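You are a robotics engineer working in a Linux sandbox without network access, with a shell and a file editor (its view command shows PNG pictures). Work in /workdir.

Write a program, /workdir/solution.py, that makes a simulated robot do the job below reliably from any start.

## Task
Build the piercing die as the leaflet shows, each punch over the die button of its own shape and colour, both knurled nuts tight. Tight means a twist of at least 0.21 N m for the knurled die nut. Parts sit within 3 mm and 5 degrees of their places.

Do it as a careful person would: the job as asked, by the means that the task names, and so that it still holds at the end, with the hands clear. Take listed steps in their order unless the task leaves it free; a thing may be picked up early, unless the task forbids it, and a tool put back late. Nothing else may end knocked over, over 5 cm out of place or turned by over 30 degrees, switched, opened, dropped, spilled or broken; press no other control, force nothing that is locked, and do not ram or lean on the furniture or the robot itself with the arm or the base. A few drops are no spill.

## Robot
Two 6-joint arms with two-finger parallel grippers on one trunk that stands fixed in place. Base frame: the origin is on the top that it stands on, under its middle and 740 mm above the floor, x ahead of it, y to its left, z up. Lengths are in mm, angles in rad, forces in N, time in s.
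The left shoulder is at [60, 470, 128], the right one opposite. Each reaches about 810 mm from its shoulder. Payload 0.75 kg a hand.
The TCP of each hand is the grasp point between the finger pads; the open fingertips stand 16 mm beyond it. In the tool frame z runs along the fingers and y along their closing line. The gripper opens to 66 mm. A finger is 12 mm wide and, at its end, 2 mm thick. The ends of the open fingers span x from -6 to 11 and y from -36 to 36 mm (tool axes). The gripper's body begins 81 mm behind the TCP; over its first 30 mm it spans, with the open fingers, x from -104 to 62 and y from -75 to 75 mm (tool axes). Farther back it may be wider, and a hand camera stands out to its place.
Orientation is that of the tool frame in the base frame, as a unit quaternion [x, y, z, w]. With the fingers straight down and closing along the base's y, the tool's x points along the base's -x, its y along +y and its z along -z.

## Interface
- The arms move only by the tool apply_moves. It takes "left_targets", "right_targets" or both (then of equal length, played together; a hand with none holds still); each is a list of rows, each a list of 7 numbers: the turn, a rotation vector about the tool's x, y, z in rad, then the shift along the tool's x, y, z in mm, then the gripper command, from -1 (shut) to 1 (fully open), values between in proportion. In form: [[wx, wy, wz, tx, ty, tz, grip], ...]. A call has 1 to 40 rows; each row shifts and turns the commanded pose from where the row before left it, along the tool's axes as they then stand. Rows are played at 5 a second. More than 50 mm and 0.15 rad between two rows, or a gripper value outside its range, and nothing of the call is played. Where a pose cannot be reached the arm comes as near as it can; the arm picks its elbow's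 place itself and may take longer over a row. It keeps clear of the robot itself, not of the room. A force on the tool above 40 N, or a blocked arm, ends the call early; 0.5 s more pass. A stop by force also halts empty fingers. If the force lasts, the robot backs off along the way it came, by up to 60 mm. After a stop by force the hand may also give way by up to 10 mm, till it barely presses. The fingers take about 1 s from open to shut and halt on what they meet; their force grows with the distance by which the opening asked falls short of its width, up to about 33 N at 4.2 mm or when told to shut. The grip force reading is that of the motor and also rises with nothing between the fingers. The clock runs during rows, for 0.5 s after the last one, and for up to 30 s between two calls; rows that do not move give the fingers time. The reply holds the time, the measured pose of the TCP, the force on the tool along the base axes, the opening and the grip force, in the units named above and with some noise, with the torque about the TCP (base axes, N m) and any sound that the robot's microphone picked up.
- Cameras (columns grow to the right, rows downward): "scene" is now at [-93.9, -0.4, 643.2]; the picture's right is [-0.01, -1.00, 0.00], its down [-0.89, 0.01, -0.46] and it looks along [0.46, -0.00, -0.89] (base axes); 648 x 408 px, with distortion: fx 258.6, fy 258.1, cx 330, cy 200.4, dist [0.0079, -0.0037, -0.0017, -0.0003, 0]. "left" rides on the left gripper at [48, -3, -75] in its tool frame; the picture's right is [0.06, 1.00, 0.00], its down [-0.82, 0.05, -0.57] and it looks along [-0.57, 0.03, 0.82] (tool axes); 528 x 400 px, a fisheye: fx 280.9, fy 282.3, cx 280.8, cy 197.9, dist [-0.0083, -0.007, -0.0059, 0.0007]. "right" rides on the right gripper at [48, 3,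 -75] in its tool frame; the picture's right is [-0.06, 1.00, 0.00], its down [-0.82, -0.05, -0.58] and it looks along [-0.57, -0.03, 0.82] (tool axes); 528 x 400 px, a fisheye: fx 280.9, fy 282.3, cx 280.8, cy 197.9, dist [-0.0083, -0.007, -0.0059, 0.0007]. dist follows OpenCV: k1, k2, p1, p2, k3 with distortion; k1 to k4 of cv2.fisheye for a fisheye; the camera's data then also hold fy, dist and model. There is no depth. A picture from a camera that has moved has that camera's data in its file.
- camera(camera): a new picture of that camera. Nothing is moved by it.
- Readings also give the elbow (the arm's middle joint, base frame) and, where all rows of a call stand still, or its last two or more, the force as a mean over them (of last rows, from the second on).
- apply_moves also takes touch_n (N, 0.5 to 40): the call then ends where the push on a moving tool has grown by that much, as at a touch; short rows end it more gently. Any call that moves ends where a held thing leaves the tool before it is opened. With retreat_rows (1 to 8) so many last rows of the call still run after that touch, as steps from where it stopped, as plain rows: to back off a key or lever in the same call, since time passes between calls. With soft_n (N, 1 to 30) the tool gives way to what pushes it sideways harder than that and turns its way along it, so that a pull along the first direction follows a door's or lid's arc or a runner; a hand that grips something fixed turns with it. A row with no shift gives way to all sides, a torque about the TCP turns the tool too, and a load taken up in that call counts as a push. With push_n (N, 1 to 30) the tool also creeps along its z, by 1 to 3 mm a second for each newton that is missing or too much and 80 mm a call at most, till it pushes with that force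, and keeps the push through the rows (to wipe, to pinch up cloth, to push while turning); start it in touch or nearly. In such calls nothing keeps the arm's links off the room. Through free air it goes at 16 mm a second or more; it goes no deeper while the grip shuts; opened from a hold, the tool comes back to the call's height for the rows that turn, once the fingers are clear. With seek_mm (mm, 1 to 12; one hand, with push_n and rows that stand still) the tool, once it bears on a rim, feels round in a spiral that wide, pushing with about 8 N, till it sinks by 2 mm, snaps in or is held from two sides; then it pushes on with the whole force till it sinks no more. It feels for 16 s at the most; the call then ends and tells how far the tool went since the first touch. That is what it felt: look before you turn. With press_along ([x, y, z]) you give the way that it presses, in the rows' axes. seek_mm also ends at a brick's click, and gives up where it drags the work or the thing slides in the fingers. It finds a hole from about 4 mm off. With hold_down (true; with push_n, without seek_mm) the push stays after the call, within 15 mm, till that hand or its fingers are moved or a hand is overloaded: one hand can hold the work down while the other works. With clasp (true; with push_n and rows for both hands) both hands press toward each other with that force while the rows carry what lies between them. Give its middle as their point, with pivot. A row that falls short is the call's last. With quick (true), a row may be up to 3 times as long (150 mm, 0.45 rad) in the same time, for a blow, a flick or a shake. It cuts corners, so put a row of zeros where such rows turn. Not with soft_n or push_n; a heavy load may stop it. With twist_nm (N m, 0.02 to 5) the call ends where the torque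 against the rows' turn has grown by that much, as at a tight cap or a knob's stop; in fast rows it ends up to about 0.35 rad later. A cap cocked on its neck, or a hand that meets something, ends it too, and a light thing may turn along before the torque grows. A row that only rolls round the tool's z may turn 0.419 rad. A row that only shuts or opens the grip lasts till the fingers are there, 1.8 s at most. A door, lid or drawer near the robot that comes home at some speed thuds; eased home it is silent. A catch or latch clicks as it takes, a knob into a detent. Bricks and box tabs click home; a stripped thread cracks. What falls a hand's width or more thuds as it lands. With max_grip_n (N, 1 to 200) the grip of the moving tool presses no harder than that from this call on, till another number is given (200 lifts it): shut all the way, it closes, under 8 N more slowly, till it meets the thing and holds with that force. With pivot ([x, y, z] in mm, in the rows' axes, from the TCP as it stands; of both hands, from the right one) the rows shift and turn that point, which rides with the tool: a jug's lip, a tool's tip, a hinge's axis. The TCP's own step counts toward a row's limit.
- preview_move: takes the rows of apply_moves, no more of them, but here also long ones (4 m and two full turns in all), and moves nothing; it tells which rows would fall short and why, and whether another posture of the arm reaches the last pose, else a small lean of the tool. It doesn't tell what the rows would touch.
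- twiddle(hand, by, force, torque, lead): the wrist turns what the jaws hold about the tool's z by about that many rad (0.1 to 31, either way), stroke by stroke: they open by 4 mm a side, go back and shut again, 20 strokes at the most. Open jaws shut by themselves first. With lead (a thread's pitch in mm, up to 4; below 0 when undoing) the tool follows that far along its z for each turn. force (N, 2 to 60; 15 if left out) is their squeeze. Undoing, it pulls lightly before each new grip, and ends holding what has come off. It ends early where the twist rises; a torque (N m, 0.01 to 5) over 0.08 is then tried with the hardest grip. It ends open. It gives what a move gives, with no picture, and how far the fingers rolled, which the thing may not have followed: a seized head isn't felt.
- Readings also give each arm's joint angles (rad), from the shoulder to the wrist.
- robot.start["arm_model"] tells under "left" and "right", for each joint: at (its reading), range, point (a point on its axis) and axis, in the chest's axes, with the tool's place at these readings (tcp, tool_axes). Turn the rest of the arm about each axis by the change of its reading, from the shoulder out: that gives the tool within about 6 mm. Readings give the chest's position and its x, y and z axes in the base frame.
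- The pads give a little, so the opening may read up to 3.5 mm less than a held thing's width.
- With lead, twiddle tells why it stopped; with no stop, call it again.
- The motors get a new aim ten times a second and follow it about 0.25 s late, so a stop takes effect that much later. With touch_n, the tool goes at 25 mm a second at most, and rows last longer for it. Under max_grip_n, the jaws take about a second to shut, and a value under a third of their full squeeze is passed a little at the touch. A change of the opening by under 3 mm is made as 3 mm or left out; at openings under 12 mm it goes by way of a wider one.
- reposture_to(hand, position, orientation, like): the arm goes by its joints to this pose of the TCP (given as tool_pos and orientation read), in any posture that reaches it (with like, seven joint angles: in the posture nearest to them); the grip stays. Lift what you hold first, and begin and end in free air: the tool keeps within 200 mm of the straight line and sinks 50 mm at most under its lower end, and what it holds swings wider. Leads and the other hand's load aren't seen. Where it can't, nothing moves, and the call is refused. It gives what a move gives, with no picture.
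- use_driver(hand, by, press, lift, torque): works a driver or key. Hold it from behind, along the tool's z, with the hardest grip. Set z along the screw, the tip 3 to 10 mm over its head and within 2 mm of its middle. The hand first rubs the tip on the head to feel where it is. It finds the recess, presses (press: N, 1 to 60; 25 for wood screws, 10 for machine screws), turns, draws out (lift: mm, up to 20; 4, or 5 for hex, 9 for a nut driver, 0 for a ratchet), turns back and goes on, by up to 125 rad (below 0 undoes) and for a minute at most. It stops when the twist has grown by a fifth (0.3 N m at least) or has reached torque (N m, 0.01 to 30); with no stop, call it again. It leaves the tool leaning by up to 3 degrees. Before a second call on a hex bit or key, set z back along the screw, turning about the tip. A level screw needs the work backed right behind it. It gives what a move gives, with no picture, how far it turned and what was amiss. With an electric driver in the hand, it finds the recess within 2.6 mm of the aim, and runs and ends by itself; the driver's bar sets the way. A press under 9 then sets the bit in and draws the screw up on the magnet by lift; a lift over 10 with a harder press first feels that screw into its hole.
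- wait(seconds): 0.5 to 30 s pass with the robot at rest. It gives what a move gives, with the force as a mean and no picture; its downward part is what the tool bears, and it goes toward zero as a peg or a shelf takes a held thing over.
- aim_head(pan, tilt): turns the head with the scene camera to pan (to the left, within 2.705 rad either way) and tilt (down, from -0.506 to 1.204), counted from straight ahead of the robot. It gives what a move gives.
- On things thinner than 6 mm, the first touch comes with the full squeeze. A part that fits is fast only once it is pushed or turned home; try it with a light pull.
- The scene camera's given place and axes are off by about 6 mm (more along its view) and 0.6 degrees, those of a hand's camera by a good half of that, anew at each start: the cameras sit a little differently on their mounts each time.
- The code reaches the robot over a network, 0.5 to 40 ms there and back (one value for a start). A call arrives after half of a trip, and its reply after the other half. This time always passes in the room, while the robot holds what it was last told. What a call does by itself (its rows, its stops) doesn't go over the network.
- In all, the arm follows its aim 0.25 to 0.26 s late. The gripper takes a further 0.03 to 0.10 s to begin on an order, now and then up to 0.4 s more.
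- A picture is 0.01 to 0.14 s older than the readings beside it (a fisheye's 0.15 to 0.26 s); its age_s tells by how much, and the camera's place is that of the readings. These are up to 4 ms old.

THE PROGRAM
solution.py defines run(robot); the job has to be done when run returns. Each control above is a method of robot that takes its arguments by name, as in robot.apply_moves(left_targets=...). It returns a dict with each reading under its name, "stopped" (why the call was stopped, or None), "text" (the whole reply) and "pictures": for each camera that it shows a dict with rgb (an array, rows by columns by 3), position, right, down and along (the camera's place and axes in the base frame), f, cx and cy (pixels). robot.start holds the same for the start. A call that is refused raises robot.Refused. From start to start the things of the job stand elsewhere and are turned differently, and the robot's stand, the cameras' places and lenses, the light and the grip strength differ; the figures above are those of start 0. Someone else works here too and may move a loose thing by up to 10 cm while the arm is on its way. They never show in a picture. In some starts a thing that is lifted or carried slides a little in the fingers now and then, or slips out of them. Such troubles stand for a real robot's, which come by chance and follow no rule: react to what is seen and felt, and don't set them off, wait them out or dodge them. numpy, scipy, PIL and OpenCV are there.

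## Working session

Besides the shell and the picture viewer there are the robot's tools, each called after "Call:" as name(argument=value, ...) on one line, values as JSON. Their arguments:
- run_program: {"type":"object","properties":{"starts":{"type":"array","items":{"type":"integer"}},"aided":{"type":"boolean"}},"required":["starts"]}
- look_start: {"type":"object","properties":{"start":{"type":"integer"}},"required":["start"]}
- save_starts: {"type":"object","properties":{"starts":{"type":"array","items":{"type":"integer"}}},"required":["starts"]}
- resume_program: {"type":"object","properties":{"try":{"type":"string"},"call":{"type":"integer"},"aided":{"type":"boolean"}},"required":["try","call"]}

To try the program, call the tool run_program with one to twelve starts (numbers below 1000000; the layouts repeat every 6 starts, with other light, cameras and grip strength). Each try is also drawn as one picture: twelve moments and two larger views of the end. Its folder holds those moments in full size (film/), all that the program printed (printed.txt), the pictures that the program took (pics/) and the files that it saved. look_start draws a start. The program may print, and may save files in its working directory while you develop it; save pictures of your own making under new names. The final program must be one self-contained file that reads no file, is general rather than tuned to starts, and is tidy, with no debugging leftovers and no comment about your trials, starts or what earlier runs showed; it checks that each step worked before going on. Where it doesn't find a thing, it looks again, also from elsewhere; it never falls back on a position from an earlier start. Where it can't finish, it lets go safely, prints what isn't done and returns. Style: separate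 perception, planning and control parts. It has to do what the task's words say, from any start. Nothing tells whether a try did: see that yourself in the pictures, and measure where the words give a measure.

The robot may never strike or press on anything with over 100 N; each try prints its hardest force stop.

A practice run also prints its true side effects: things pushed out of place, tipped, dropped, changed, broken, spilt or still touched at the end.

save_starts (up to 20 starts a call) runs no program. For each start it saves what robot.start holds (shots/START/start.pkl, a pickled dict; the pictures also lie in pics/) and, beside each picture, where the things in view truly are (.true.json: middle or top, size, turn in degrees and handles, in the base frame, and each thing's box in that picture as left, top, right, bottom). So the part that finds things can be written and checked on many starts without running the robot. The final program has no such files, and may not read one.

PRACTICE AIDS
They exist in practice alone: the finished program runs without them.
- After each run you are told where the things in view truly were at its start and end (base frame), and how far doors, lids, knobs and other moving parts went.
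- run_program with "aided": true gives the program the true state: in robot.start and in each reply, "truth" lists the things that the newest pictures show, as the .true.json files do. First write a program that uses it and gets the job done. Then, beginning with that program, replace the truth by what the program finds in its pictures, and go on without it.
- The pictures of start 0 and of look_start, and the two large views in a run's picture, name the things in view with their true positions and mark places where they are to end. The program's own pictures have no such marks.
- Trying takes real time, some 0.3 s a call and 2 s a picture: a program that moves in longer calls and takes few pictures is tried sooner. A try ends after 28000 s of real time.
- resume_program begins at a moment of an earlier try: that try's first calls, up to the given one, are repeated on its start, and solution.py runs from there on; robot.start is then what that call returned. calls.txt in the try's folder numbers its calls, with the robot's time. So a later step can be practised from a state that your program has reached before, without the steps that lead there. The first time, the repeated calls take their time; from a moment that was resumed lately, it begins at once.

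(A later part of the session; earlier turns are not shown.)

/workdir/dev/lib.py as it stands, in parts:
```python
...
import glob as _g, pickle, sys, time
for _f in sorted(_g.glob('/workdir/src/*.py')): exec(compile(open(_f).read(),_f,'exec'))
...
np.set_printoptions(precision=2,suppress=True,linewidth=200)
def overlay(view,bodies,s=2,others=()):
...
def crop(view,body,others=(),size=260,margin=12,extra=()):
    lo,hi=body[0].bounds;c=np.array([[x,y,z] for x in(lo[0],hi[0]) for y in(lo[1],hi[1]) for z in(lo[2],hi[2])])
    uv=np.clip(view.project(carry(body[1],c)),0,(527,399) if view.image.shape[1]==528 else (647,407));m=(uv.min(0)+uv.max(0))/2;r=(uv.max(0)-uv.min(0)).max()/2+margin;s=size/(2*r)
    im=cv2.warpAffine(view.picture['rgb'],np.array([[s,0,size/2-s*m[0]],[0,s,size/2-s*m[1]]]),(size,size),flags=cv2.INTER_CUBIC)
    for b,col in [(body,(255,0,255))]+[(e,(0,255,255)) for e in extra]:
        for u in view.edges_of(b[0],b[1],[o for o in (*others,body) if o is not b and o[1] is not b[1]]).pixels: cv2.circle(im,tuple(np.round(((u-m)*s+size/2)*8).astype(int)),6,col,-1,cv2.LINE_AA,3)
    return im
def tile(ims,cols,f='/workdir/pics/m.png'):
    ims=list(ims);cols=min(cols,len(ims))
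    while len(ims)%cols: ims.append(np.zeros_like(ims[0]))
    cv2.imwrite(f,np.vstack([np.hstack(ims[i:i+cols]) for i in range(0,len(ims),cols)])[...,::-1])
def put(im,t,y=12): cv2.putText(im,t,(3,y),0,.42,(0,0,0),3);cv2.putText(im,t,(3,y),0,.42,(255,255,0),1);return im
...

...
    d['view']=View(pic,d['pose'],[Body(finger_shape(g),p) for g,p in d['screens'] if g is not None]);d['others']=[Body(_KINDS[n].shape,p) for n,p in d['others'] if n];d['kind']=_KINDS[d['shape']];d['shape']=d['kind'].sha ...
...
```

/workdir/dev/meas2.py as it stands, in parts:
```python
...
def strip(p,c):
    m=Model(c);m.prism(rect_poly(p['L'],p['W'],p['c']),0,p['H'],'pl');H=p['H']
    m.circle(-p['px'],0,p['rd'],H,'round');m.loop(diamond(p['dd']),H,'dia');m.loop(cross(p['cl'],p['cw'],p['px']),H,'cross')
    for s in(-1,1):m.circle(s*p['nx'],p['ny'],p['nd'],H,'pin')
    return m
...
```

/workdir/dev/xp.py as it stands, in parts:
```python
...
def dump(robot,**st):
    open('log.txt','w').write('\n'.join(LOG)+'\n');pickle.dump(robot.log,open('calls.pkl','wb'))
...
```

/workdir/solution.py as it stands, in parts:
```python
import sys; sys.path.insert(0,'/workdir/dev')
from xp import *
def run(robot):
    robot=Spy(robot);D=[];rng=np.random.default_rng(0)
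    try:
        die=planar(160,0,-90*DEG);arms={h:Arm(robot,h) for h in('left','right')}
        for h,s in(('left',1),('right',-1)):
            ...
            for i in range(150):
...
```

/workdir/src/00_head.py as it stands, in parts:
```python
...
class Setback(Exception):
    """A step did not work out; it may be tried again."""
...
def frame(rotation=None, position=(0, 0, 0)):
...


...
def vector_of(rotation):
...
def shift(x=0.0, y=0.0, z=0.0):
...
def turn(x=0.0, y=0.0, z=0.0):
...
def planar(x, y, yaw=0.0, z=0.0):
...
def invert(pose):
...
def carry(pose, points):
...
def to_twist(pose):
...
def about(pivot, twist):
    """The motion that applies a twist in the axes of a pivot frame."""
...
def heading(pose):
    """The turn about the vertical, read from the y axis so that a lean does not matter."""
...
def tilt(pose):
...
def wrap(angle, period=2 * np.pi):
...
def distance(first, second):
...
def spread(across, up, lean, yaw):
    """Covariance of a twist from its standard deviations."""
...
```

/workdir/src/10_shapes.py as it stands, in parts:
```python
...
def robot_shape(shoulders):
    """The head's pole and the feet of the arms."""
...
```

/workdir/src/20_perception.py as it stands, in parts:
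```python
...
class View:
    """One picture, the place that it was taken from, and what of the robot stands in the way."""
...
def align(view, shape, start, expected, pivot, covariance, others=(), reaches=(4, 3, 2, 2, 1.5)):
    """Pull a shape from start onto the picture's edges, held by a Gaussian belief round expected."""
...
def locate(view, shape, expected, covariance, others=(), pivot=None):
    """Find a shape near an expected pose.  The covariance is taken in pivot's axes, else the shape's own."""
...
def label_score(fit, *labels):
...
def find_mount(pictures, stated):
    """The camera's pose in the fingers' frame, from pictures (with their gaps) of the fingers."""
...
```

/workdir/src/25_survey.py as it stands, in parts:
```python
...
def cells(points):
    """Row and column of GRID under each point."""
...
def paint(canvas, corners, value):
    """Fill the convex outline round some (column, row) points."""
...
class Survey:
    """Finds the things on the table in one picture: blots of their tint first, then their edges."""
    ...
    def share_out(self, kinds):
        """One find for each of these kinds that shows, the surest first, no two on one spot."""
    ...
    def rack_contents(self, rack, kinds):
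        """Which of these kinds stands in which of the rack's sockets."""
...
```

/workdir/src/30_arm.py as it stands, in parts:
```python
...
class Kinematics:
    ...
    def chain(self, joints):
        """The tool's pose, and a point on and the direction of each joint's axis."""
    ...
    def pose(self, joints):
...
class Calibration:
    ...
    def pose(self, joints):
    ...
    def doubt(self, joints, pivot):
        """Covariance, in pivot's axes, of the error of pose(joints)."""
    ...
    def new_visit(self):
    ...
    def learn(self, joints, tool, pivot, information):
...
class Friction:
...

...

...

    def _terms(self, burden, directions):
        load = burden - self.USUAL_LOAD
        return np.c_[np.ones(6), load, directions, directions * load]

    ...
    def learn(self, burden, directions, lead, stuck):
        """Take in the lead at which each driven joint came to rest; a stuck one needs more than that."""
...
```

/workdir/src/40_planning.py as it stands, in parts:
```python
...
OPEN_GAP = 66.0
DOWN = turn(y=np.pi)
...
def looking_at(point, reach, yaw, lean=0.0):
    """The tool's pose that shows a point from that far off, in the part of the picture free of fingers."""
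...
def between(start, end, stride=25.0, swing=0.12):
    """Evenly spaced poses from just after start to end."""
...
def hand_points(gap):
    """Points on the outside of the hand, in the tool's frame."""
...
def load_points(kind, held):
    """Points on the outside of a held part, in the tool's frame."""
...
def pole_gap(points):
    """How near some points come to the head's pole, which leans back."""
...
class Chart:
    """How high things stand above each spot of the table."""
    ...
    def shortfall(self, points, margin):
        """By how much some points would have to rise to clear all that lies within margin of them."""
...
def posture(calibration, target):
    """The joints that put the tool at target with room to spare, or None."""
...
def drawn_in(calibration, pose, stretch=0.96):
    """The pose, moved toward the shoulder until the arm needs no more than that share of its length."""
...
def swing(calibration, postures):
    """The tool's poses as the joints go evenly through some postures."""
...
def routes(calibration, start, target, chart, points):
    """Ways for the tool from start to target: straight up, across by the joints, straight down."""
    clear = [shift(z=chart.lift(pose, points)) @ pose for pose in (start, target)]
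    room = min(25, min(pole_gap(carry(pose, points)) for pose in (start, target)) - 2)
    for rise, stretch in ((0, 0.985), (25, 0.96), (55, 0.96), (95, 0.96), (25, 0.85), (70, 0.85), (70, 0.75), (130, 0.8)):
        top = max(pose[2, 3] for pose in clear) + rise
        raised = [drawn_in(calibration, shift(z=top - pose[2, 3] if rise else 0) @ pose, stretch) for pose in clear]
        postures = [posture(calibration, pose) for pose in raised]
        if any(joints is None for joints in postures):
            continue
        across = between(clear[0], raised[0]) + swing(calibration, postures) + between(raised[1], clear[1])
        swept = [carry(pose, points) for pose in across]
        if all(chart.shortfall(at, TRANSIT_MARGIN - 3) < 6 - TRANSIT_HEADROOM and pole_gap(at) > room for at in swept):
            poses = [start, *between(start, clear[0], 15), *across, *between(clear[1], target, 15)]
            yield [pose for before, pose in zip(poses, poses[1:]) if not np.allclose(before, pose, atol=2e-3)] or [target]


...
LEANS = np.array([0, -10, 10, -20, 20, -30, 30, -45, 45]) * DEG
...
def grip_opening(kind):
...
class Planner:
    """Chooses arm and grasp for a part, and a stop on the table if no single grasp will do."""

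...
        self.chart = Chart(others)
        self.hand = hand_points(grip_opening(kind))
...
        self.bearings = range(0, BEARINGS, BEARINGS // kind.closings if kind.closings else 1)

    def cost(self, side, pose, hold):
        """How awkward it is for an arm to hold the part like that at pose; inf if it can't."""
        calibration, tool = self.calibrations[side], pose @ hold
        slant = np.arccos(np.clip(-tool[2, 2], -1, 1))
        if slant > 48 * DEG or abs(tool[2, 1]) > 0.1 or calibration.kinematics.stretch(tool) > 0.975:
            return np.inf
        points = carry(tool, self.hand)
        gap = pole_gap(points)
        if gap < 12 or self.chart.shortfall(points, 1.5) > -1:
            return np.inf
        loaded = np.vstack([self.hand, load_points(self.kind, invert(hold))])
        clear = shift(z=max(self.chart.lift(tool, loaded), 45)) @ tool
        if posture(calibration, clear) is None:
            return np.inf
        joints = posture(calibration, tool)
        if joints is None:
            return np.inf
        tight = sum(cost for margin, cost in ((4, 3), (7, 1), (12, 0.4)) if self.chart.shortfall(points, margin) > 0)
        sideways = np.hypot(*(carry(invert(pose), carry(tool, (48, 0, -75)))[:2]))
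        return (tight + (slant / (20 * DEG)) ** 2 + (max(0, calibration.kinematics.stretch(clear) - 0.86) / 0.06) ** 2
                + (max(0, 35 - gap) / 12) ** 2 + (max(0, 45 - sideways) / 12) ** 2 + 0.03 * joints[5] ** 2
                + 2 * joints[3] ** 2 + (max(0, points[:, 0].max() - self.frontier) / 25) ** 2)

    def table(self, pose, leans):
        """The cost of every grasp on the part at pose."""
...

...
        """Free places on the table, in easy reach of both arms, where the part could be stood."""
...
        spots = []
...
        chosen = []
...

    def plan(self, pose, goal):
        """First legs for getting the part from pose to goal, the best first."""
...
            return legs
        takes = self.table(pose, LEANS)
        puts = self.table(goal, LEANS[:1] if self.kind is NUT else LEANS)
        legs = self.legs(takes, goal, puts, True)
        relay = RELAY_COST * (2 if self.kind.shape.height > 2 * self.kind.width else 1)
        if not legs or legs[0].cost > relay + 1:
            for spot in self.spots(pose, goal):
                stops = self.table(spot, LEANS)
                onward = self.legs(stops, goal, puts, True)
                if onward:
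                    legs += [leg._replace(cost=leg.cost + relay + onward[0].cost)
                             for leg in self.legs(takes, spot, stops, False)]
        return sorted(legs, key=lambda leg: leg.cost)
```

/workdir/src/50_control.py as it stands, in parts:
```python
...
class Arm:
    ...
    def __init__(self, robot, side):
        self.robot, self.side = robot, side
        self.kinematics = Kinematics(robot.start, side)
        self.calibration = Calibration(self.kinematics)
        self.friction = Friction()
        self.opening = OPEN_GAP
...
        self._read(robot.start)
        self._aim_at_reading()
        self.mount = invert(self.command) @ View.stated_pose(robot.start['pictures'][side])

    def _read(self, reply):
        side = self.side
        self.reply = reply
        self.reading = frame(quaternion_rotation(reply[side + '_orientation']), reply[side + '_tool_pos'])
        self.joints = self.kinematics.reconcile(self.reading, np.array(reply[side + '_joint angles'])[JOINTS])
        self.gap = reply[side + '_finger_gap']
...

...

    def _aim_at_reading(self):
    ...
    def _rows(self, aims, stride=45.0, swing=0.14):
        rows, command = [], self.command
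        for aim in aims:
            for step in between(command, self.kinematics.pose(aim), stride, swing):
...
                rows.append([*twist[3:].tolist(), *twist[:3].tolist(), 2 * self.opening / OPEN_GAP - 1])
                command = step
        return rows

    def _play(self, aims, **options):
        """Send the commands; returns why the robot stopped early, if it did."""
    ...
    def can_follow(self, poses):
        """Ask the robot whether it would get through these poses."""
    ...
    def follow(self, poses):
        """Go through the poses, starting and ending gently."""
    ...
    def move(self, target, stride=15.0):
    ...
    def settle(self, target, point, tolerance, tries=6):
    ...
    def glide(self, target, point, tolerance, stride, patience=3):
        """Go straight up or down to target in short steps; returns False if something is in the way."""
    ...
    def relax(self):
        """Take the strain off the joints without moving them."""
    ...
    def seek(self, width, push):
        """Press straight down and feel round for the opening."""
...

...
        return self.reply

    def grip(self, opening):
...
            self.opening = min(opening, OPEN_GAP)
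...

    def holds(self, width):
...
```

```bash
cd /workdir && cat > src/35_world.py <<'E'

# ==================================================== what is known of the table

STOCK = [seat.kind for seats in STEPS for seat in seats]
RACKED = [PILLAR, PILLAR, *PUNCHES.values()]
GOOD_FIT = 0.45


class Thing:
    """A part, and what is known of its place."""

    def __init__(self, kind, pose):
        self.kind, self.pose = kind, pose
        self.seat = None
        self.seen_by = None

    @property
    def body(self):
        return Body(self.kind.shape, self.pose)


class World:
    """The die, the rack and the parts.  The die, as the head first saw it, is the reference for all."""

    def __init__(self, shoulders):
        self.robot = Body(robot_shape(shoulders), np.eye(4))
        self.die = self.rack = None
        self.things = []
        self.pin_scores = np.zeros(2)

    def bodies(self, *without):
        fixed = [self.robot, Body(BASE.shape, self.die), Body(RACK.shape, self.rack)]
        return fixed + [thing.body for thing in self.things if thing not in without]

    def near(self, pose, *without):
        return [body for body in self.bodies(*without)[1:] if distance(body.pose, pose) < 190]

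    def survey(self, view):
        survey = Survey(view, [self.robot])
        finds = survey.share_out([BASE]) + survey.share_out([RACK, STRIPPER, PLATE, SHOE])
        self.die = next(find.pose for find in finds if find.kind is BASE)
        self.rack = next(find.pose for find in finds if find.kind is RACK)
        finds += survey.rack_contents(self.rack, RACKED)
        finds += survey.share_out([SPRING, SPRING, NUT, NUT, *BUTTONS.values()])
        self.things = [Thing(find.kind, find.pose) for find in finds if find.kind.width]

    def sight_die(self, arm, picture):
        """Teach an arm where it truly is, from a picture that shows the die."""
        view, tool = arm.view(picture), arm.pose
        others = self.near(self.die)[1:]
        fit = locate(view, BASE.shape, self.die, arm.calibration.doubt(arm.joints, self.die), others)
        trace_fit('die', view, BASE.shape, self.die, fit, others)  #dev
        if fit.quality < GOOD_FIT or fit.count < 40:
            return None
        arm.calibration.learn(arm.joints, self.die @ invert(fit.pose) @ tool, self.die, fit.information)
        arm.carry_load()
        return fit

    def weigh_pins(self, view):
        """Gather evidence on which of the die's long sides the pins are."""
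        for k, die in enumerate((self.die, self.die @ turn(z=np.pi))):
            fit = align(view, BASE.shape, die, die, die, spread(0.3, 0.3, 0.001, 0.001), reaches=(2,))
            self.pin_scores[k] += np.sum(fit.scores.get('pin', 0))

    def orient_die(self):
        trace('pins', self.pin_scores)  #dev
        if self.pin_scores[1] > self.pin_scores[0]:
            self.die, self.pin_scores = self.die @ turn(z=np.pi), self.pin_scores[::-1]

    def examine(self, arm, picture, thing):
        """Find a resting thing near where it is believed to be; returns whether it is there."""
        kind, view = thing.kind, arm.view(picture)
        pivot = frame(position=carry(thing.pose, kind.shape.middle))
        size = np.ptp(kind.shape.corners, axis=0)[:2].max()
        spins = [0.0]
        if thing.seen_by == arm.side:
            covariance = spread(1.5, 0.7, 0.004, min(0.04, 2 / size) * bool(kind.turns))
        else:
            covariance = arm.calibration.doubt(arm.joints, pivot) + spread(5, 0.3, 0, min(0.12, 8 / size) * bool(kind.turns))
            spins = {1: [0.0, np.pi], 4: [0.0, -np.pi / 6, np.pi / 6]}.get(kind.turns, spins)
        others = self.near(thing.pose, thing)
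        fits = [locate(view, kind.shape, thing.pose @ turn(z=spin), covariance, others, pivot) for spin in spins]
        fit = max(fits, key=lambda fit: fit.quality + label_score(fit, 'pin', 'round', 'cross', 'shank'))
        trace('examine', kind.name, [(round(f.quality, 2), round(label_score(f, 'pin', 'round', 'cross', 'shank'), 2)) for f in fits])  #dev
        trace_fit(kind.name, view, kind.shape, thing.pose, fit, others)  #dev
        if fit.quality < GOOD_FIT:
            return False
        thing.pose, thing.seen_by = fit.pose, arm.side
        return True

    def examine_load(self, arm, picture):
        """Find how the held thing sits in the fingers; returns whether it shows there."""
        thing, view = arm.load, arm.view(picture)
        pivot = arm.pose @ shift(TIP_X, 0, TIP_Z - 4)
        spin = 0.05 if thing.kind.turns and not thing.kind.closings else 0.008
        covariance = np.diag(np.array([1.0, 0.4, 1.0, 0.008, 0.03, spin]) ** 2)
        fit = locate(view, thing.kind.shape, thing.pose, covariance, pivot=pivot)
        trace_fit('held ' + thing.kind.name, view, thing.kind.shape, thing.pose, fit, ())  #dev
        if fit.quality < GOOD_FIT:
            return False
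        arm.held = invert(arm.pose) @ fit.pose
        arm.carry_load()
        return True

    def guides(self, seat):
        """The parts in the die that a seat's part slides onto or into."""
        wanted = {SPRING.name: PILLAR, PLATE.name: PILLAR, STRIPPER.name: None, PILLAR.name: None}.get(seat.kind.name, PLATE)
        guides = [thing for thing in self.things if thing.seat and thing.kind is wanted]
        return [thing for thing in guides if seat.kind is not SPRING or distance(thing.seat.place, seat.place) < 40]

    def examine_seated(self, arm, picture, thing, place, covariance):
        view, others = arm.view(picture), self.near(self.die, thing)
        fit = locate(view, thing.kind.shape, place, covariance, others)
        trace_fit('seated ' + thing.kind.name, view, thing.kind.shape, place, fit, others)  #dev
        if fit.quality < GOOD_FIT or fit.count < 20:
            return False
        thing.pose = fit.pose
        return True
E
cat > src/55_skills.py <<'E'

ROUGH = (1.0, 1.0, 1.0, 0.02, 0.02, 0.02)
TIPS = (TIP_X, 0, TIP_Z)
# Where each arm first looks at the die from: sideways offset, distance, yaw and lean of the hand.
FIRST_LOOKS = ((0, 210, -45, 0), (0, 170, 0, 0), (30, 170, -90, 0), (40, 170, -90, -15),
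               (0, 170, -135, 0), (0, 170, -45, 15), (-20, 165, -90, 0))


class Worker(Arm):
    """An arm that finds its way over the table, and takes and puts parts."""

    def __init__(self, robot, side):
        super().__init__(robot, side)
        self.sign = 1 if side == 'left' else -1
        self.world = None
        self.parked = False

    def travel(self, target):
        points = hand_points(round(self.gap))
        if self.load:
            points = np.vstack([points, load_points(self.load.kind, self.held)])
        chart = Chart(self.world.bodies(self.load) if self.world.things else [self.world.robot])
        for route in routes(self.calibration, self.pose, target, chart, points):
            if self.can_follow(route):
                self.parked = False
                self.calibration.new_visit()
                self.follow(route)
                return
        raise Setback(f'the {self.side} arm finds no way')

    def park(self):
        if not self.parked:
            self.travel(planar(300, 380 * self.sign, 0, 260) @ DOWN)
            self.parked = True

    def get_bearings(self):
        """Learn how the camera sits on the hand and how the arm errs, by looking at the die from all round."""
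        world, sights = self.world, 0
        self.calibration.centre = world.die
        for index, (aside, reach, yaw, lean) in enumerate(FIRST_LOOKS):
            point = carry(world.die, (0, 0, BASE_TOP)) + (0, aside * self.sign, 0)
            target = drawn_in(self.calibration, looking_at(point, reach, self.sign * yaw * DEG, lean * DEG))
            if posture(self.calibration, target) is None or pole_gap(carry(target, hand_points(66))) < 15:
                continue
            self.travel(target)
            if not sights:
                self.measure_mount()
            picture = self.picture()
            if world.sight_die(self, picture):
                sights += 1
                world.weigh_pins(self.view(picture))
        if sights < 3:
            raise Setback(f'the {self.side} camera does not find the die')
        world.orient_die()

    def measure_mount(self):
        pictures = []
        for opening in (40, 20, OPEN_GAP):
            self.grip(opening)
            pictures.append((self.picture(), self.gap))
        self.mount = find_mount(pictures, self.mount)

    def look_over(self, thing, hold, height):
        """Hover above a grasp and look at the thing."""
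        target = drawn_in(self.calibration, shift(z=height) @ thing.pose @ hold, 0.975)
        if distance(self.pose, target) < 60 and np.linalg.norm(to_twist(invert(self.pose) @ target)[3:]) < 0.15:
            self.move(target)
        else:
            self.travel(target)
        if not self.world.examine(self, self.picture(), thing):
            raise Setback(f'the {thing.kind.name} is not where it was')

    def take(self, thing, hold, depth):
        """Close on a thing that has just been looked at, and draw it up by depth and a little more."""
        kind = thing.kind
        self.look_over(thing, hold, 24)
        grasp = thing.pose @ hold
        self.settle(shift(z=24) @ grasp, TIPS, ROUGH, 2)
        self.move(shift(z=5) @ grasp, 6)
        if not self.world.examine(self, self.picture(), thing):
            raise Setback(f'the {kind.name} is not between the fingers')
        grasp = thing.pose @ hold
        self.settle(grasp, TIPS, (0.8, 0.8, 0.7, 0.015, 0.015, 0.015), 4)
        trace_arm(self, 'grasp', grasp, TIPS)  #dev
        strayed = to_twist(shift(*np.negative(TIPS)) @ invert(self.pose) @ grasp @ shift(*TIPS))
        self.relax()
        self.grip(0)
        trace('gap', self.gap)  #dev
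        if not self.holds(kind.width):
            self.grip(grip_opening(kind))
            raise Setback(f'the fingers missed the {kind.name}')
        self.load = thing
        self.held = about(shift(*TIPS), strayed * (1, 0, 1, 0, 1, not kind.closings)) @ invert(hold)
        self.calibration.payload = kind.mass
        start = self.pose
        if depth and not self.glide(shift(z=depth + 3) @ start, self.held[:3, 3], (0.5, 0.5, 2, 0.012, 0.012, 0.012), 7, 5):
            raise Setback(f'the {kind.name} does not come out')
        self.move(shift(z=depth + 20) @ start)
        self.check_load(self.picture())

    def check_load(self, picture):
        if not self.holds(self.load.kind.width) or not self.world.examine_load(self, picture):
            raise Setback(f'the {self.load.kind.name} has slipped')

    def bearing(self, pose):
        """The tool's pose that brings the load to pose."""
        return pose @ invert(self.held)

    def aim_for(self, seat, goal):
        """Look at the die and the load; returns the goal, moved along with the parts that guide it."""
        world, picture = self.world, self.picture()
        self.check_load(picture)
        world.sight_die(self, picture)
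        return goal

    def insert(self, seat, goal):
        kind, foot = seat.kind, self.held[:3, 3]
        long = kind.closings == 2
        fine = (0.4, 0.4, 1.5, 0.008, 0.008, 0.004) if long else (0.4, 0.4, 1.5, 0.012, 0.012, 0.012)
        above = shift(z=seat.entry + 20) @ goal
        if long:
            self.travel(self.bearing(shift(*(45 * self.sight_side(goal))) @ above))
            self.aim_for(seat, goal)
            self.move(self.bearing(above))
        else:
            self.travel(self.bearing(above))
            self.aim_for(seat, goal)
        self.move(self.bearing(shift(z=seat.entry + 7) @ goal), 6)
        aim = self.aim_for(seat, goal)
        foot = self.held[:3, 3]
        self.settle(self.bearing(shift(z=seat.entry + 3) @ aim), foot, fine)
        trace_arm(self, 'poised', self.bearing(shift(z=seat.entry + 3) @ aim), foot)  #dev
        friction = self.friction.state()
        engaged = max(seat.entry - 5, 0)
        if not self.glide(self.bearing(shift(z=engaged) @ aim), foot, fine, 2.5):
            self.friction.restore(friction)
            self.relax()
            self.seek(3, 8)
            trace_arm(self, 'sought', self.bearing(aim), foot)  #dev
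        aim = shift(*(self.load.pose - aim)[:2, 3]) @ aim
        friction = self.friction.state()
        self.glide(self.bearing(shift(z=-3) @ aim), foot, (0.7, 0.7, 1.5, *fine[3:]), 6, 2)
        self.friction.restore(friction)
        trace_arm(self, 'down', self.bearing(goal), foot)  #dev

    def sight_side(self, goal):
        """The level direction, across the die, in which the shoulder lies."""
        across = self.world.die[:3, 1]
        return across * np.sign(across @ (self.kinematics.shoulder - goal[:3, 3]) * -1)

    def set_down(self, goal):
        foot = self.held[:3, 3]
        self.travel(self.bearing(shift(z=25) @ goal))
        self.check_load(self.picture())
        self.move(self.bearing(shift(z=6) @ goal), 6)
        self.settle(self.bearing(shift(z=4) @ goal), foot, (2, 2, 2, 0.008, 0.008, 0.03), 3)
        friction = self.friction.state()
        self.glide(self.bearing(shift(z=-3) @ goal), foot, (2, 2, 1, 0.01, 0.01, 0.03), 2.5, 2)
        self.friction.restore(friction)
        trace_arm(self, 'set down', self.bearing(goal), foot)  #dev

    def release(self):
        thing = self.load
        self.relax()
        self.grip(grip_opening(thing.kind))
        self.load, self.calibration.payload = None, 0.0
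        start = self.pose
        self.move(shift(z=8) @ start, 4)
        self.move(shift(z=40) @ start)

    def screw(self):
        for _ in range(4):
            reply = self.twiddle(31, 15, 0.35, 1.25)
            trace('twiddle', reply['text'].splitlines()[-4:])  #dev
            if reply['stopped']:
                break
E
cat > src/60_job.py <<'E'

# ====================================================================== job

class Job:
    def __init__(self, robot):
        self.robot = robot
        self.arms = {side: Worker(robot, side) for side in ('left', 'right')}
        self.world = World([arm.kinematics.shoulder for arm in self.arms.values()])
        for arm in self.arms.values():
            arm.world = self.world

    def use(self, side):
        for arm in self.arms.values():
            if arm.side != side:
                arm.park()
        return self.arms.get(side)

    def scene(self):
        self.use(None)
        return View(self.robot.camera(camera='scene')['pictures']['scene'])

    def prepare(self):
        self.world.survey(self.scene())
        for side in self.arms:
            self.use(side).get_bearings()

    def planner(self, thing):
        calibrations = {side: arm.calibration for side, arm in self.arms.items()}
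        return Planner(calibrations, thing.kind, self.world.bodies(thing), [other.pose for other in self.world.things])

    def next_pair(self, seats):
        """The part and the seat to do next: the easiest of the pairing that is easiest in all."""
        kind = seats[0].kind
        seats = [seat for seat in seats if seat.kind is kind]
        things = [thing for thing in self.world.things if thing.kind is kind and not thing.seat]
        if len(seats) == 1:
            return things[0], seats[0]
        costs = [[min([leg.cost for leg in self.planner(thing).plan(thing.pose, self.world.die @ seat.place)], default=99)
                  for thing in things] for seat in seats]
        trace('costs', np.round(costs, 1).tolist())  #dev
        order = min(permutations(range(len(things))), key=lambda order: sum(row[k] for row, k in zip(costs, order)))
        row = min(range(len(seats)), key=lambda row: costs[row][order[row]])
        return things[order[row]], seats[row]

    def fetch(self, thing, goal):
        """Pick a thing up with the arm and the grasp that suit the goal; returns the leg begun."""
        for _ in range(4):
            legs = self.planner(thing).plan(thing.pose, goal)
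            if not legs:
                raise Setback(f'no grasp takes the {thing.kind.name} to its place')
            leg, before = legs[0], thing.pose
            trace('leg', thing.kind.name, leg.side, 'final' if leg.final else show(leg.goal), round(leg.cost, 1), show(thing.pose @ leg.hold @ DOWN))  #dev
            arm = self.use(leg.side)
            arm.grip(grip_opening(thing.kind))
            arm.look_over(thing, leg.hold, 70)
            change = to_twist(invert(before) @ thing.pose)
            if np.linalg.norm(change[:3]) < 4 and abs(change[5]) < 0.12:
                break
        arm.take(thing, leg.hold, self.world.depth_of(thing))
        return leg

    def fit(self, thing, seat):
        world = self.world
        while True:
            leg = self.fetch(thing, world.die @ seat.place)
            arm = self.arms[leg.side]
            if leg.final:
                break
            arm.set_down(leg.goal)
            arm.release()
            thing.pose, thing.seen_by = leg.goal, None
        arm.insert(seat, leg.goal)
        if seat.kind is NUT:
            arm.screw()
        arm.release()
        thing.pose = leg.goal
        picture = arm.picture()
        world.sight_die(arm, picture)
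        world.examine_seated(arm, picture, thing, leg.goal, spread(1.5, 3, 0.02, 0.04 * bool(seat.kind.turns)))
        thing.seat = seat

    def build(self):
        for seats in STEPS:
            while True:
                left = [seat for seat in seats if not any(thing.seat is seat for thing in self.world.things)]
                if not left:
                    break
                checkpoint(self, left[0].kind.name)  #dev
                self.fit(*self.next_pair(left))
        self.use(None)


def run(robot):
    job = Job(robot)
    job.prepare()
    job.build()
E
python3 - <<'E'
import re
p='/workdir/src/50_control.py';s=open(p).read()
s=s.replace("""        self.opening = OPEN_GAP
        self._read(robot.start)""","""        self.opening = OPEN_GAP
        self.load = self.held = None
        self._read(robot.start)""")
s=s.replace("""        self.gap = reply[side + '_finger_gap']
""","""        self.gap = reply[side + '_finger_gap']
        self.carry_load()

    def carry_load(self):
        if self.load:
            self.load.pose = self.pose @ self.held
""")
s=s.replace("twist = to_twist(invert(command) @ step)\n","twist = np.round(to_twist(invert(command) @ step), 9)\n")
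s=s.replace("""    def grip(self, opening):
        self.opening = min(opening, OPEN_GAP)
        self._play([self.aim] * 2)
""","""    def twiddle(self, angle, force, torque, lead):
        self._read(self.robot.twiddle(hand=self.side, by=angle, force=force, torque=torque, lead=lead))
        return self.reply

    def grip(self, opening):
        if min(opening, OPEN_GAP) != self.opening:
            self.opening = min(opening, OPEN_GAP)
            self._play([self.aim] * 3)
""")
open(p,'w').write(s)
p='/workdir/src/30_arm.py';s=open(p).read()
s=s.replace("""    def _terms(self, burden, directions):""","""    def state(self):
        return self.values.copy(), self.covariance.copy()

    def restore(self, state):
        self.values, self.covariance = state

    def _terms(self, burden, directions):""")
open(p,'w').write(s)
p='/workdir/src/35_world.py';s=open(p).read()
s=s.replace("""    def survey(self, view):""","""    def depth_of(self, thing):
        \"\"\"How far a thing has to be drawn straight up before it is free.\"\"\"
        if any(distance(thing.pose, self.rack @ socket) < 14 for socket in RACK_SOCKETS):
            return RACK.shape.height - thing.pose[2, 3]
        seats = [seat for seats in STEPS for seat in seats if seat.kind is thing.kind
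                 and np.linalg.norm((self.die @ seat.place - thing.pose)[:2, 3]) < 14]
        return max([seat.place[2, 3] + seat.entry - thing.pose[2, 3] for seat in seats] + [0.0])

    def survey(self, view):""")
open(p,'w').write(s)
p='/workdir/src/40_planning.py';s=open(p).read()
s=s.replace("""    def __init__(self, calibrations, kind, others, spots):
        self.calibrations, self.kind, self.spots = calibrations, kind, spots
""","""    def __init__(self, calibrations, kind, others, places):
        self.calibrations, self.kind = calibrations, kind
        self.table_top = np.zeros(GRID.shape[:2], np.float32)
        paint(self.table_top, np.vstack([cells([pose[:3, 3] for pose in places]), cells(np.zeros((1, 3)))])[:, ::-1], 1)
""")
s=s.replace("""        self.frontier = max(carry(pose, shape.corners)[:, 0].max() for shape, pose in others) + 60
""","""        self.frontier = max(pose[0, 3] for pose in places) + 75
""")
s=s.replace("""    def plan(self, pose, goal):
        \"\"\"First legs for getting the part from pose to goal, the best first.\"\"\"
        takes = self.table(pose, LEANS)
""","""    def spots(self, pose, goal, count=3):
        \"\"\"Free places on the table, in easy reach of both arms, where the part could be stood.\"\"\"
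        footprint = load_points(self.kind, np.eye(4)) * (1, 1, 0)
        first, last = heading(pose), heading(goal)
        yaws = [first + share * wrap(last - first) for share in (0.5, 0.25, 0.75)] if self.kind.closings == 2 else [last]
        spots = []
        for x, y, yaw in product(range(90, 360, 15), range(-270, 271, 15), yaws):
            spot = planar(x, y, yaw)
            points = carry(spot, footprint)
            rows, columns = np.round(cells(points)).astype(int).T
            if self.table_top[rows, columns].mean() > 0.6 and self.chart.shortfall(points, 12) <= 0:
                reach = max(distance(spot, frame(position=calibration.kinematics.shoulder))
                            for calibration in self.calibrations.values())
                crowding = sum(30 for margin in (20, 30) if self.chart.shortfall(points, margin) > 0)
                spots.append((reach + crowding + max(0, 120 - pole_gap(points)), spot))
        chosen = []
        for _, spot in sorted(spots, key=lambda pair: pair[0]):
            if len(chosen) < count and all(distance(spot, other) > 50 or abs(heading(invert(other) @ spot)) > 0.3 for other in chosen):
                chosen.append(spot)
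        return chosen

    def plan(self, pose, goal):
        \"\"\"First legs for getting the part from pose to goal, the best first.\"\"\"
        legs = self.legs(self.table(pose, LEANS[:1]), goal, self.table(goal, LEANS[:1]), True)
        if legs and legs[0].cost < 0.7:
            return legs
        takes = self.table(pose, LEANS)
""")
open(p,'w').write(s)
E
cat > dev/hooks.py <<'E'

# ---- dev hooks
import pickle as _pk, time as _tm, os as _os, traceback as _tb
np.set_printoptions(precision=2,suppress=True,linewidth=200)
_LOG=[None];_SPY=[None];_T0=_tm.time();_NF=[0]
def show(M): return np.r_[M[:3,3],np.degrees(vector_of(M[:3,:3]))].round(1)
class Spy:
    def __init__(s,robot,n=0): s._r=robot;s.start=robot.start;s.Refused=robot.Refused;s.n=n;s.truth=None;s.t=0
    def __getattr__(s,k):
        f=getattr(s._r,k)
        def g(**a):
            try: r=f(**a)
            except s.Refused as e: trace('REFUSED',k,e);raise
            s.n+=1;s.truth=r.get('truth',s.truth);s.t=r.get('time_s',s.t)
            if k=='preview_move' and 'every row' not in r['text']: trace('preview',r['text'][:200])
            return r
        return g
def trace(*a):
    if _SPY[0] is None:
        if _os.environ.get('TRACE'): print(*a)
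        return
    if _LOG[0] is None:_LOG[0]=open('log.txt','w',buffering=1)
    _LOG[0].write(f'{_SPY[0].n} '+' '.join(str(x) for x in a)+'\n')
def trace_arm(a,tag,target,point):
    trace(tag,carry(a.pose,point)-carry(target,point),np.degrees(vector_of(a.pose[:3,:3]@target[:3,:3].T)).round(1),'lead',((a.aim-a.joints)*1e3).round().astype(int),'F',np.round(a.reply[a.side+'_force']).astype(int))
def trace_fit(tag,view,shape,expected,fit,others):
    if _SPY[0] is None: return
    _NF[0]+=1;d=to_twist(frame(fit.pose[:3,:3]@expected[:3,:3].T,carry(fit.pose,shape.middle)-carry(expected,shape.middle)));d[3:]/=DEG
    trace(f'fit#{_NF[0]}',tag,round(fit.quality,2),fit.count,d.round(1))
    _os.makedirs('dbg',exist_ok=True)
    _pk.dump(dict(tag=tag,pic=cv2.imencode('.png',view.picture['rgb'])[1],meta={k:v for k,v in view.picture.items() if k!='rgb'},pose=view.pose,expected=expected,fit=fit.pose,q=fit.quality,shape=_name(shape),screens=[(getattr(b.shape,'gap',None),b.pose) for b in view.screens],others=[(_name(b.shape),b.pose) for b in others],n=_SPY[0].n),open(f'dbg/{_NF[0]:04d}.pkl','wb'))
_KINDS={k.name:k for k in [BASE,RACK,*STOCK]};_SEATS=[s for ss in STEPS for s in ss]
def _name(shape): return next((n for n,k in _KINDS.items() if k.shape is shape),None)
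_fs=finger_shape
def finger_shape(gap):
    s=_fs(gap);s.gap=gap;return s
class _P(_pk.Pickler):
    def persistent_id(s,o):
        if isinstance(o,Spy): return ('robot',)
        if isinstance(o,type) and globals().get(o.__name__) is o: return ('g',o.__name__)
        if isinstance(o,Kind): return ('k',o.name)
        if isinstance(o,Seat): return ('s',[i for i,x in enumerate(_SEATS) if x is o][0])
class _U(_pk.Unpickler):
    def persistent_load(s,p): return _SPY[0] if p[0]=='robot' else globals()[p[1]] if p[0]=='g' else _KINDS[p[1]] if p[0]=='k' else _SEATS[p[1]]
def checkpoint(job,name):
    if _SPY[0] is None: return
    trace('CHECKPOINT',name,f'robot {_SPY[0].t:.0f}s real {_tm.time()-_T0:.0f}s');_P(open(f'ck_{_SPY[0].n}.pkl','wb')).dump(job)
    if STOP_AT and name.startswith(STOP_AT): raise KeyboardInterrupt
_run=run
def run(robot):
    try:
        if RESUME:
            _SPY[0]=Spy(robot,int(RESUME.split('_')[-1][:-4]));job=_U(open(RESUME,'rb')).load();RESUMED(job)
        else:
            _SPY[0]=Spy(robot);_run(_SPY[0])
    except KeyboardInterrupt: pass
    except Exception: trace(_tb.format_exc());print(_tb.format_exc()[-400:])
    trace('END',f'robot {_SPY[0].t:.0f}s real {_tm.time()-_T0:.0f}s');print('END',_SPY[0].n,f'{_tm.time()-_T0:.0f}s')
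def RESUMED(job): job.build()
E
cat > dev/build.py <<'E'
"""python3 dev/build.py final | dev [RUN CALL] [stop=NAME] [extra=FILE]"""
import sys,glob
a=[x for x in sys.argv[1:] if '=' not in x];o=dict(x.split('=') for x in sys.argv[1:] if '=' in x)
src='\n\n\n'.join(open(f).read().strip('\n') for f in sorted(glob.glob('/workdir/src/*.py')))+'\n'
if a[0]=='final': src=''.join(l for l in src.splitlines(True) if not l.rstrip().endswith('#dev'))
else:
    src+=open('/workdir/dev/hooks.py').read()+f"\nRESUME={repr(f'/workdir/runs/{a[1]}/ck_{a[2]}.pkl') if len(a)>1 else None}\nSTOP_AT={o.get('stop')!r}\n"
    if 'extra' in o: src+=open(o['extra']).read()
compile(src,'s','exec');open(o.get('out','/workdir/solution.py'),'w').write(src)
E
python3 - <<'E'
p='/workdir/dev/lib.py';s=open(p).read()
s=s.replace("np.set_printoptions","exec(open('/workdir/dev/hooks.py').read());RESUME=STOP_AT=None\nnp.set_printoptions",1)
s+='''
def load_fit(run,k):
    d=pickle.load(open(f'/workdir/runs/{run}/dbg/{k:04d}.pkl','rb'));pic=dict(d['meta'],rgb=cv2.imdecode(d['pic'],1))
    d['view']=View(pic,d['pose'],[Body(finger_shape(g),p) for g,p in d['screens'] if g is not None]);d['others']=[Body(_KINDS[n].shape,p) for n,p in d['others'] if n];d['kind']=_KINDS[d['shape']];d['shape']=d['kind'].shape;return d
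def load_job(run,n):
    import lib;return _U(open(f'/workdir/runs/{run}/ck_{n}.pkl','rb')).load()
'''
open(p,'w').write(s)
E
cat > dev/fits.py <<'E'
"""python3 dev/fits.py RUN k1,k2,a-b [size] [cols] -> pics/m.png"""
import sys;sys.path.insert(0,'/workdir/dev')
from lib import *
ks=[k for p in sys.argv[2].split(',') for k in (range(int(p.split('-')[0]),int(p.split('-')[-1])+1))]
size=int(sys.argv[3]) if len(sys.argv)>3 else 300
ims=[]
for k in ks:
    d=load_fit(sys.argv[1],k);ims.append(put(crop(d['view'],Body(d['shape'],d['fit']),d['others'],size,25),f"{k} {d['tag']} {d['q']:.2f}"))
tile(ims,int(sys.argv[4]) if len(sys.argv)>4 else 4)
E
cat > dev/t_plan.py <<'E'
import sys;sys.path.insert(0,'/workdir/dev')
from lib import *
class R:
    class Refused(Exception):pass
for n in map(int,sys.argv[1].split(',')):
    r=R();r.start=pickle.load(open(f'/workdir/shots/{n}/start.pkl','rb'));job=Job(r);W=job.world;W.survey(View(r.start['pictures']['scene']))
    if (n%6<2)!=(heading(W.die)>0):W.die=W.die@turn(z=np.pi)
    print('start',n,show(W.die))
    for a in job.arms.values():a.calibration.centre=W.die
    for seats in STEPS:
        left=list(seats)
        while left:
            t=time.time();thing,seat=job.next_pair(left);left=[s for s in left if s is not seat];out=''
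            for _ in range(3):
                legs=job.planner(thing).plan(thing.pose,W.die@seat.place)
                if not legs: out+=' NO PLAN';break
                leg=legs[0];T=thing.pose@leg.hold;G=leg.goal@leg.hold;a=job.arms[leg.side]
                ch=Chart(W.bodies(thing));pts=np.vstack([hand_points(30),load_points(thing.kind,invert(leg.hold))])
                rt=next(routes(a.calibration,shift(z=20+W.depth_of(thing))@T,shift(z=seat.entry+20)@G,ch,pts),None)
                out+=f' | {leg.side[0]} {leg.cost:.1f} at {show(thing.pose)[:2].round()} yaw {heading(T)/DEG:.0f}->{heading(G)/DEG:.0f} lean {180-tilt(T)/DEG:.0f} route {rt and len(rt)}'+('' if leg.final else f' RELAY')
                thing.pose=leg.goal
                if leg.final:break
            thing.seat=seat;thing.pose=W.die@seat.place
            print(f'  {thing.kind.name[:9]:9s} {time.time()-t:.0f}s'+out)
E
python3 dev/t_plan.py 0,3
```

```text
start 0 [140.37  48.5   -0.     0.     0.    89.93]
  pillar    3s | r 0.0 at [  69. -300.] yaw 90->75 lean 0 route 26
  pillar    1s | r 4.7 at [  68. -260.] yaw 90->75 lean 20 route 29
  round but 0s | r 0.4 at [ 134. -203.] yaw 36->90 lean 0 route 25
  diamond b 0s | r 0.8 at [208. -89.] yaw 156->90 lean 0 route 19
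  cross but 0s | r 1.7 at [ 173. -303.] yaw 90->90 lean 10 route 27
  stripper  0s | r 0.7 at [ 288. -171.] yaw 91->90 lean 10 route 22
  spring    3s | l 0.4 at [280. 130.] yaw -60->-75 lean 0 route 16
  spring    1s | l 1.1 at [338.  40.] yaw -60->-75 lean 10 route 17
  punch pla 0s | l 0.0 at [199. 307.] yaw -90->-90 lean 0 route 21
  round pun 1s | r 0.5 at [  67. -179.] yaw 90->90 lean 10 route 22
  diamond p 1s | r 0.8 at [  68. -140.] yaw 90->90 lean 10 route 25
  cross pun 1s | r 2.7 at [  68. -219.] yaw 90->90 lean 20 route 25
  top shoe  0s | l 0.0 at [ 57. 220.] yaw -119->-90 lean 0 route 18
  nut       1s | l 0.0 at [286. 263.] yaw -90->-75 lean 0 route 21
  nut       0s | l 0.4 at [268. 206.] yaw -90->-75 lean 0 route 20
start 3 [158.63   8.27   0.     0.    -0.   -90.42]
  pillar    2s | l 0.0 at [232. 326.] yaw -61->-75 lean 0 route 17
  pillar    1s | l 2.1 at [233. 364.] yaw -31->-75 lean 20 route 23
  round but 0s | l 0.5 at [ 58. 169.] yaw -2->-90 lean 0 route 27
  diamond b 0s | l 0.0 at [170. 218.] yaw -23->-90 lean 0 route 21
  cross but 0s | l 0.6 at [185. 278.] yaw 4->-90 lean 0 route 26
  stripper  0s | l 0.0 at [-21. 270.] yaw -89->-90 lean 0 route 29
  spring    2s | l 0.4 at [104. 175.] yaw -75->-75 lean 0 route 14
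  spring    1s | l 2.7 at [71. 87.] yaw -75->-75 lean 20 route 21
  punch pla 0s | r 0.2 at [ 143. -273.] yaw 91->90 lean 0 route 26
  round pun 0s | l 0.0 at [231. 244.] yaw -46->-75 lean 0 route 20
  diamond p 0s | l 0.1 at [230. 201.] yaw -76->-75 lean 0 route 14
  cross pun 1s | l 0.8 at [231. 286.] yaw -76->-75 lean 10 route 22
  top shoe  0s | r 0.4 at [ 273. -203.] yaw 103->90 lean 0 route 19
  nut       2s | r 0.0 at [  60. -256.] yaw 90->90 lean 0 route 22
  nut       0s | l 5.0 at [ 43. -92.] yaw -105->-90 lean 0 route None
```

```bash
cd /workdir && python3 - <<'E'
p='/workdir/src/40_planning.py';s=open(p).read()
s=s.replace("""        tight = sum(""","""        pivots = calibration.kinematics.chain(joints)[1]
        gap = min(gap, pole_gap(np.linspace(pivots[2], pivots[4], 12)) - 30)
        tight = sum(""")
old=s[s.index("    for rise, stretch in ((0, 0.985)"):s.index("        swept = ")]
new="""    for detour, (rise, stretch) in product((0, 70, 140), ((0, 0.985), (25, 0.96), (55, 0.96), (95, 0.96), (25, 0.85),
                                                         (70, 0.85), (70, 0.75), (130, 0.8))):
        top = max(pose[2, 3] for pose in clear) + rise
        raised = [drawn_in(calibration, shift(x=detour * (pose[0, 3] < 150), z=top - pose[2, 3] if rise else 0) @ pose, stretch)
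                  for pose in clear]
        postures = [posture(calibration, pose) for pose in raised]
        if any(joints is None for joints in postures):
            continue
        across = between(clear[0], raised[0]) + swing(calibration, postures) + between(raised[1], clear[1])
"""
s=s.replace(old,new)
open(p,'w').write(s)
E
python3 dev/t_plan.py 3 | tail -3; python3 dev/build.py dev stop=spring
```

```text
  top shoe  0s | r 0.4 at [ 273. -203.] yaw 103->90 lean 0 route 19
  nut       2s | r 0.0 at [  60. -256.] yaw 90->90 lean 0 route 22
  nut       0s | l 6.9 at [ 43. -92.] yaw -45->-90 lean 0 route None
```

Call:
run_program(starts=[3])

```text
start 3: the program ran to its end; ended at 394 s after 331 calls; force stops 0; side effects: none; picture: runs/011_start3/film.png
truly, at the start (base frame, mm): die pillar middle [230.0, 355.0, 56.0], turned -90.0 degrees; die pillar middle [230.0, 317.0, 56.0], turned -90.0 degrees; round die button middle [58.0, 159.0, 10.0], turned -92.0 degrees; diamond die button middle [170.0, 209.0, 10.0], turned -110.0 degrees; cross die button middle [183.0, 268.0, 10.0], turned -85.0 degrees; bronze stripper middle [-21.0, 260.0, 5.0], turned -89.0 degrees; pillar spring middle [104.0, 166.0, 23.0], turned -75.0 degrees; pillar spring middle [71.0, 78.0, 23.0], turned -91.0 degrees; punch plate middle [147.0, -282.0, 23.0], turned -89.0 degrees; round piercing punch middle [230.0, 235.0, 30.0], turned -90.0 degrees; diamond piercing punch middle [230.0, 193.0, 30.0], turned -90.0 degrees; cross piercing punch middle [230.0, 277.0, 30.0], turned -90.0 degrees; top shoe middle [277.0, -211.0, 17.0], turned -76.0 degrees; knurled die nut middle [45.0, -101.0, 10.0], turned 76.0 degrees; knurled die nut middle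 [62.0, -266.0, 10.0], turned 110.0 degrees; screw carton middle [545.0, 460.0, 30.0], turned -85.0 degrees
truly, at the end (base frame, mm): die pillar middle [160.0, -85.0, 55.0], turned -134.0 degrees; die pillar middle [160.0, 85.0, 55.0], turned -106.0 degrees; round die button middle [160.0, 34.0, 25.0], turned -180.0 degrees; diamond die button middle [160.0, 0.0, 25.0], turned -180.0 degrees; cross die button middle [160.0, -34.0, 26.0], turned 0.0 degrees; bronze stripper middle [160.0, 0.0, 41.0], turned -90.0 degrees; pillar spring middle [104.0, 166.0, 23.0], turned -75.0 degrees; pillar spring middle [71.0, 78.0, 23.0], turned -91.0 degrees; punch plate middle [147.0, -282.0, 23.0], turned -89.0 degrees; round piercing punch middle [230.0, 235.0, 30.0], turned -90.0 degrees; diamond piercing punch middle [230.0, 193.0, 30.0], turned -90.0 degrees; cross piercing punch middle [230.0, 277.0, 30.0], turned -90.0 degrees; top shoe middle [277.0, -211.0, 17.0], turned -76.0 degrees; knurled die nut middle [45.0, -101.0, 10.0], turned 76.0 degrees; knurled die nut middle [62.0, -266.0, 10.0], turned 110.0 degrees; leaflet middle [474.0, 19.0, 133.0], turned -86.0 degrees
END 331 433s
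```

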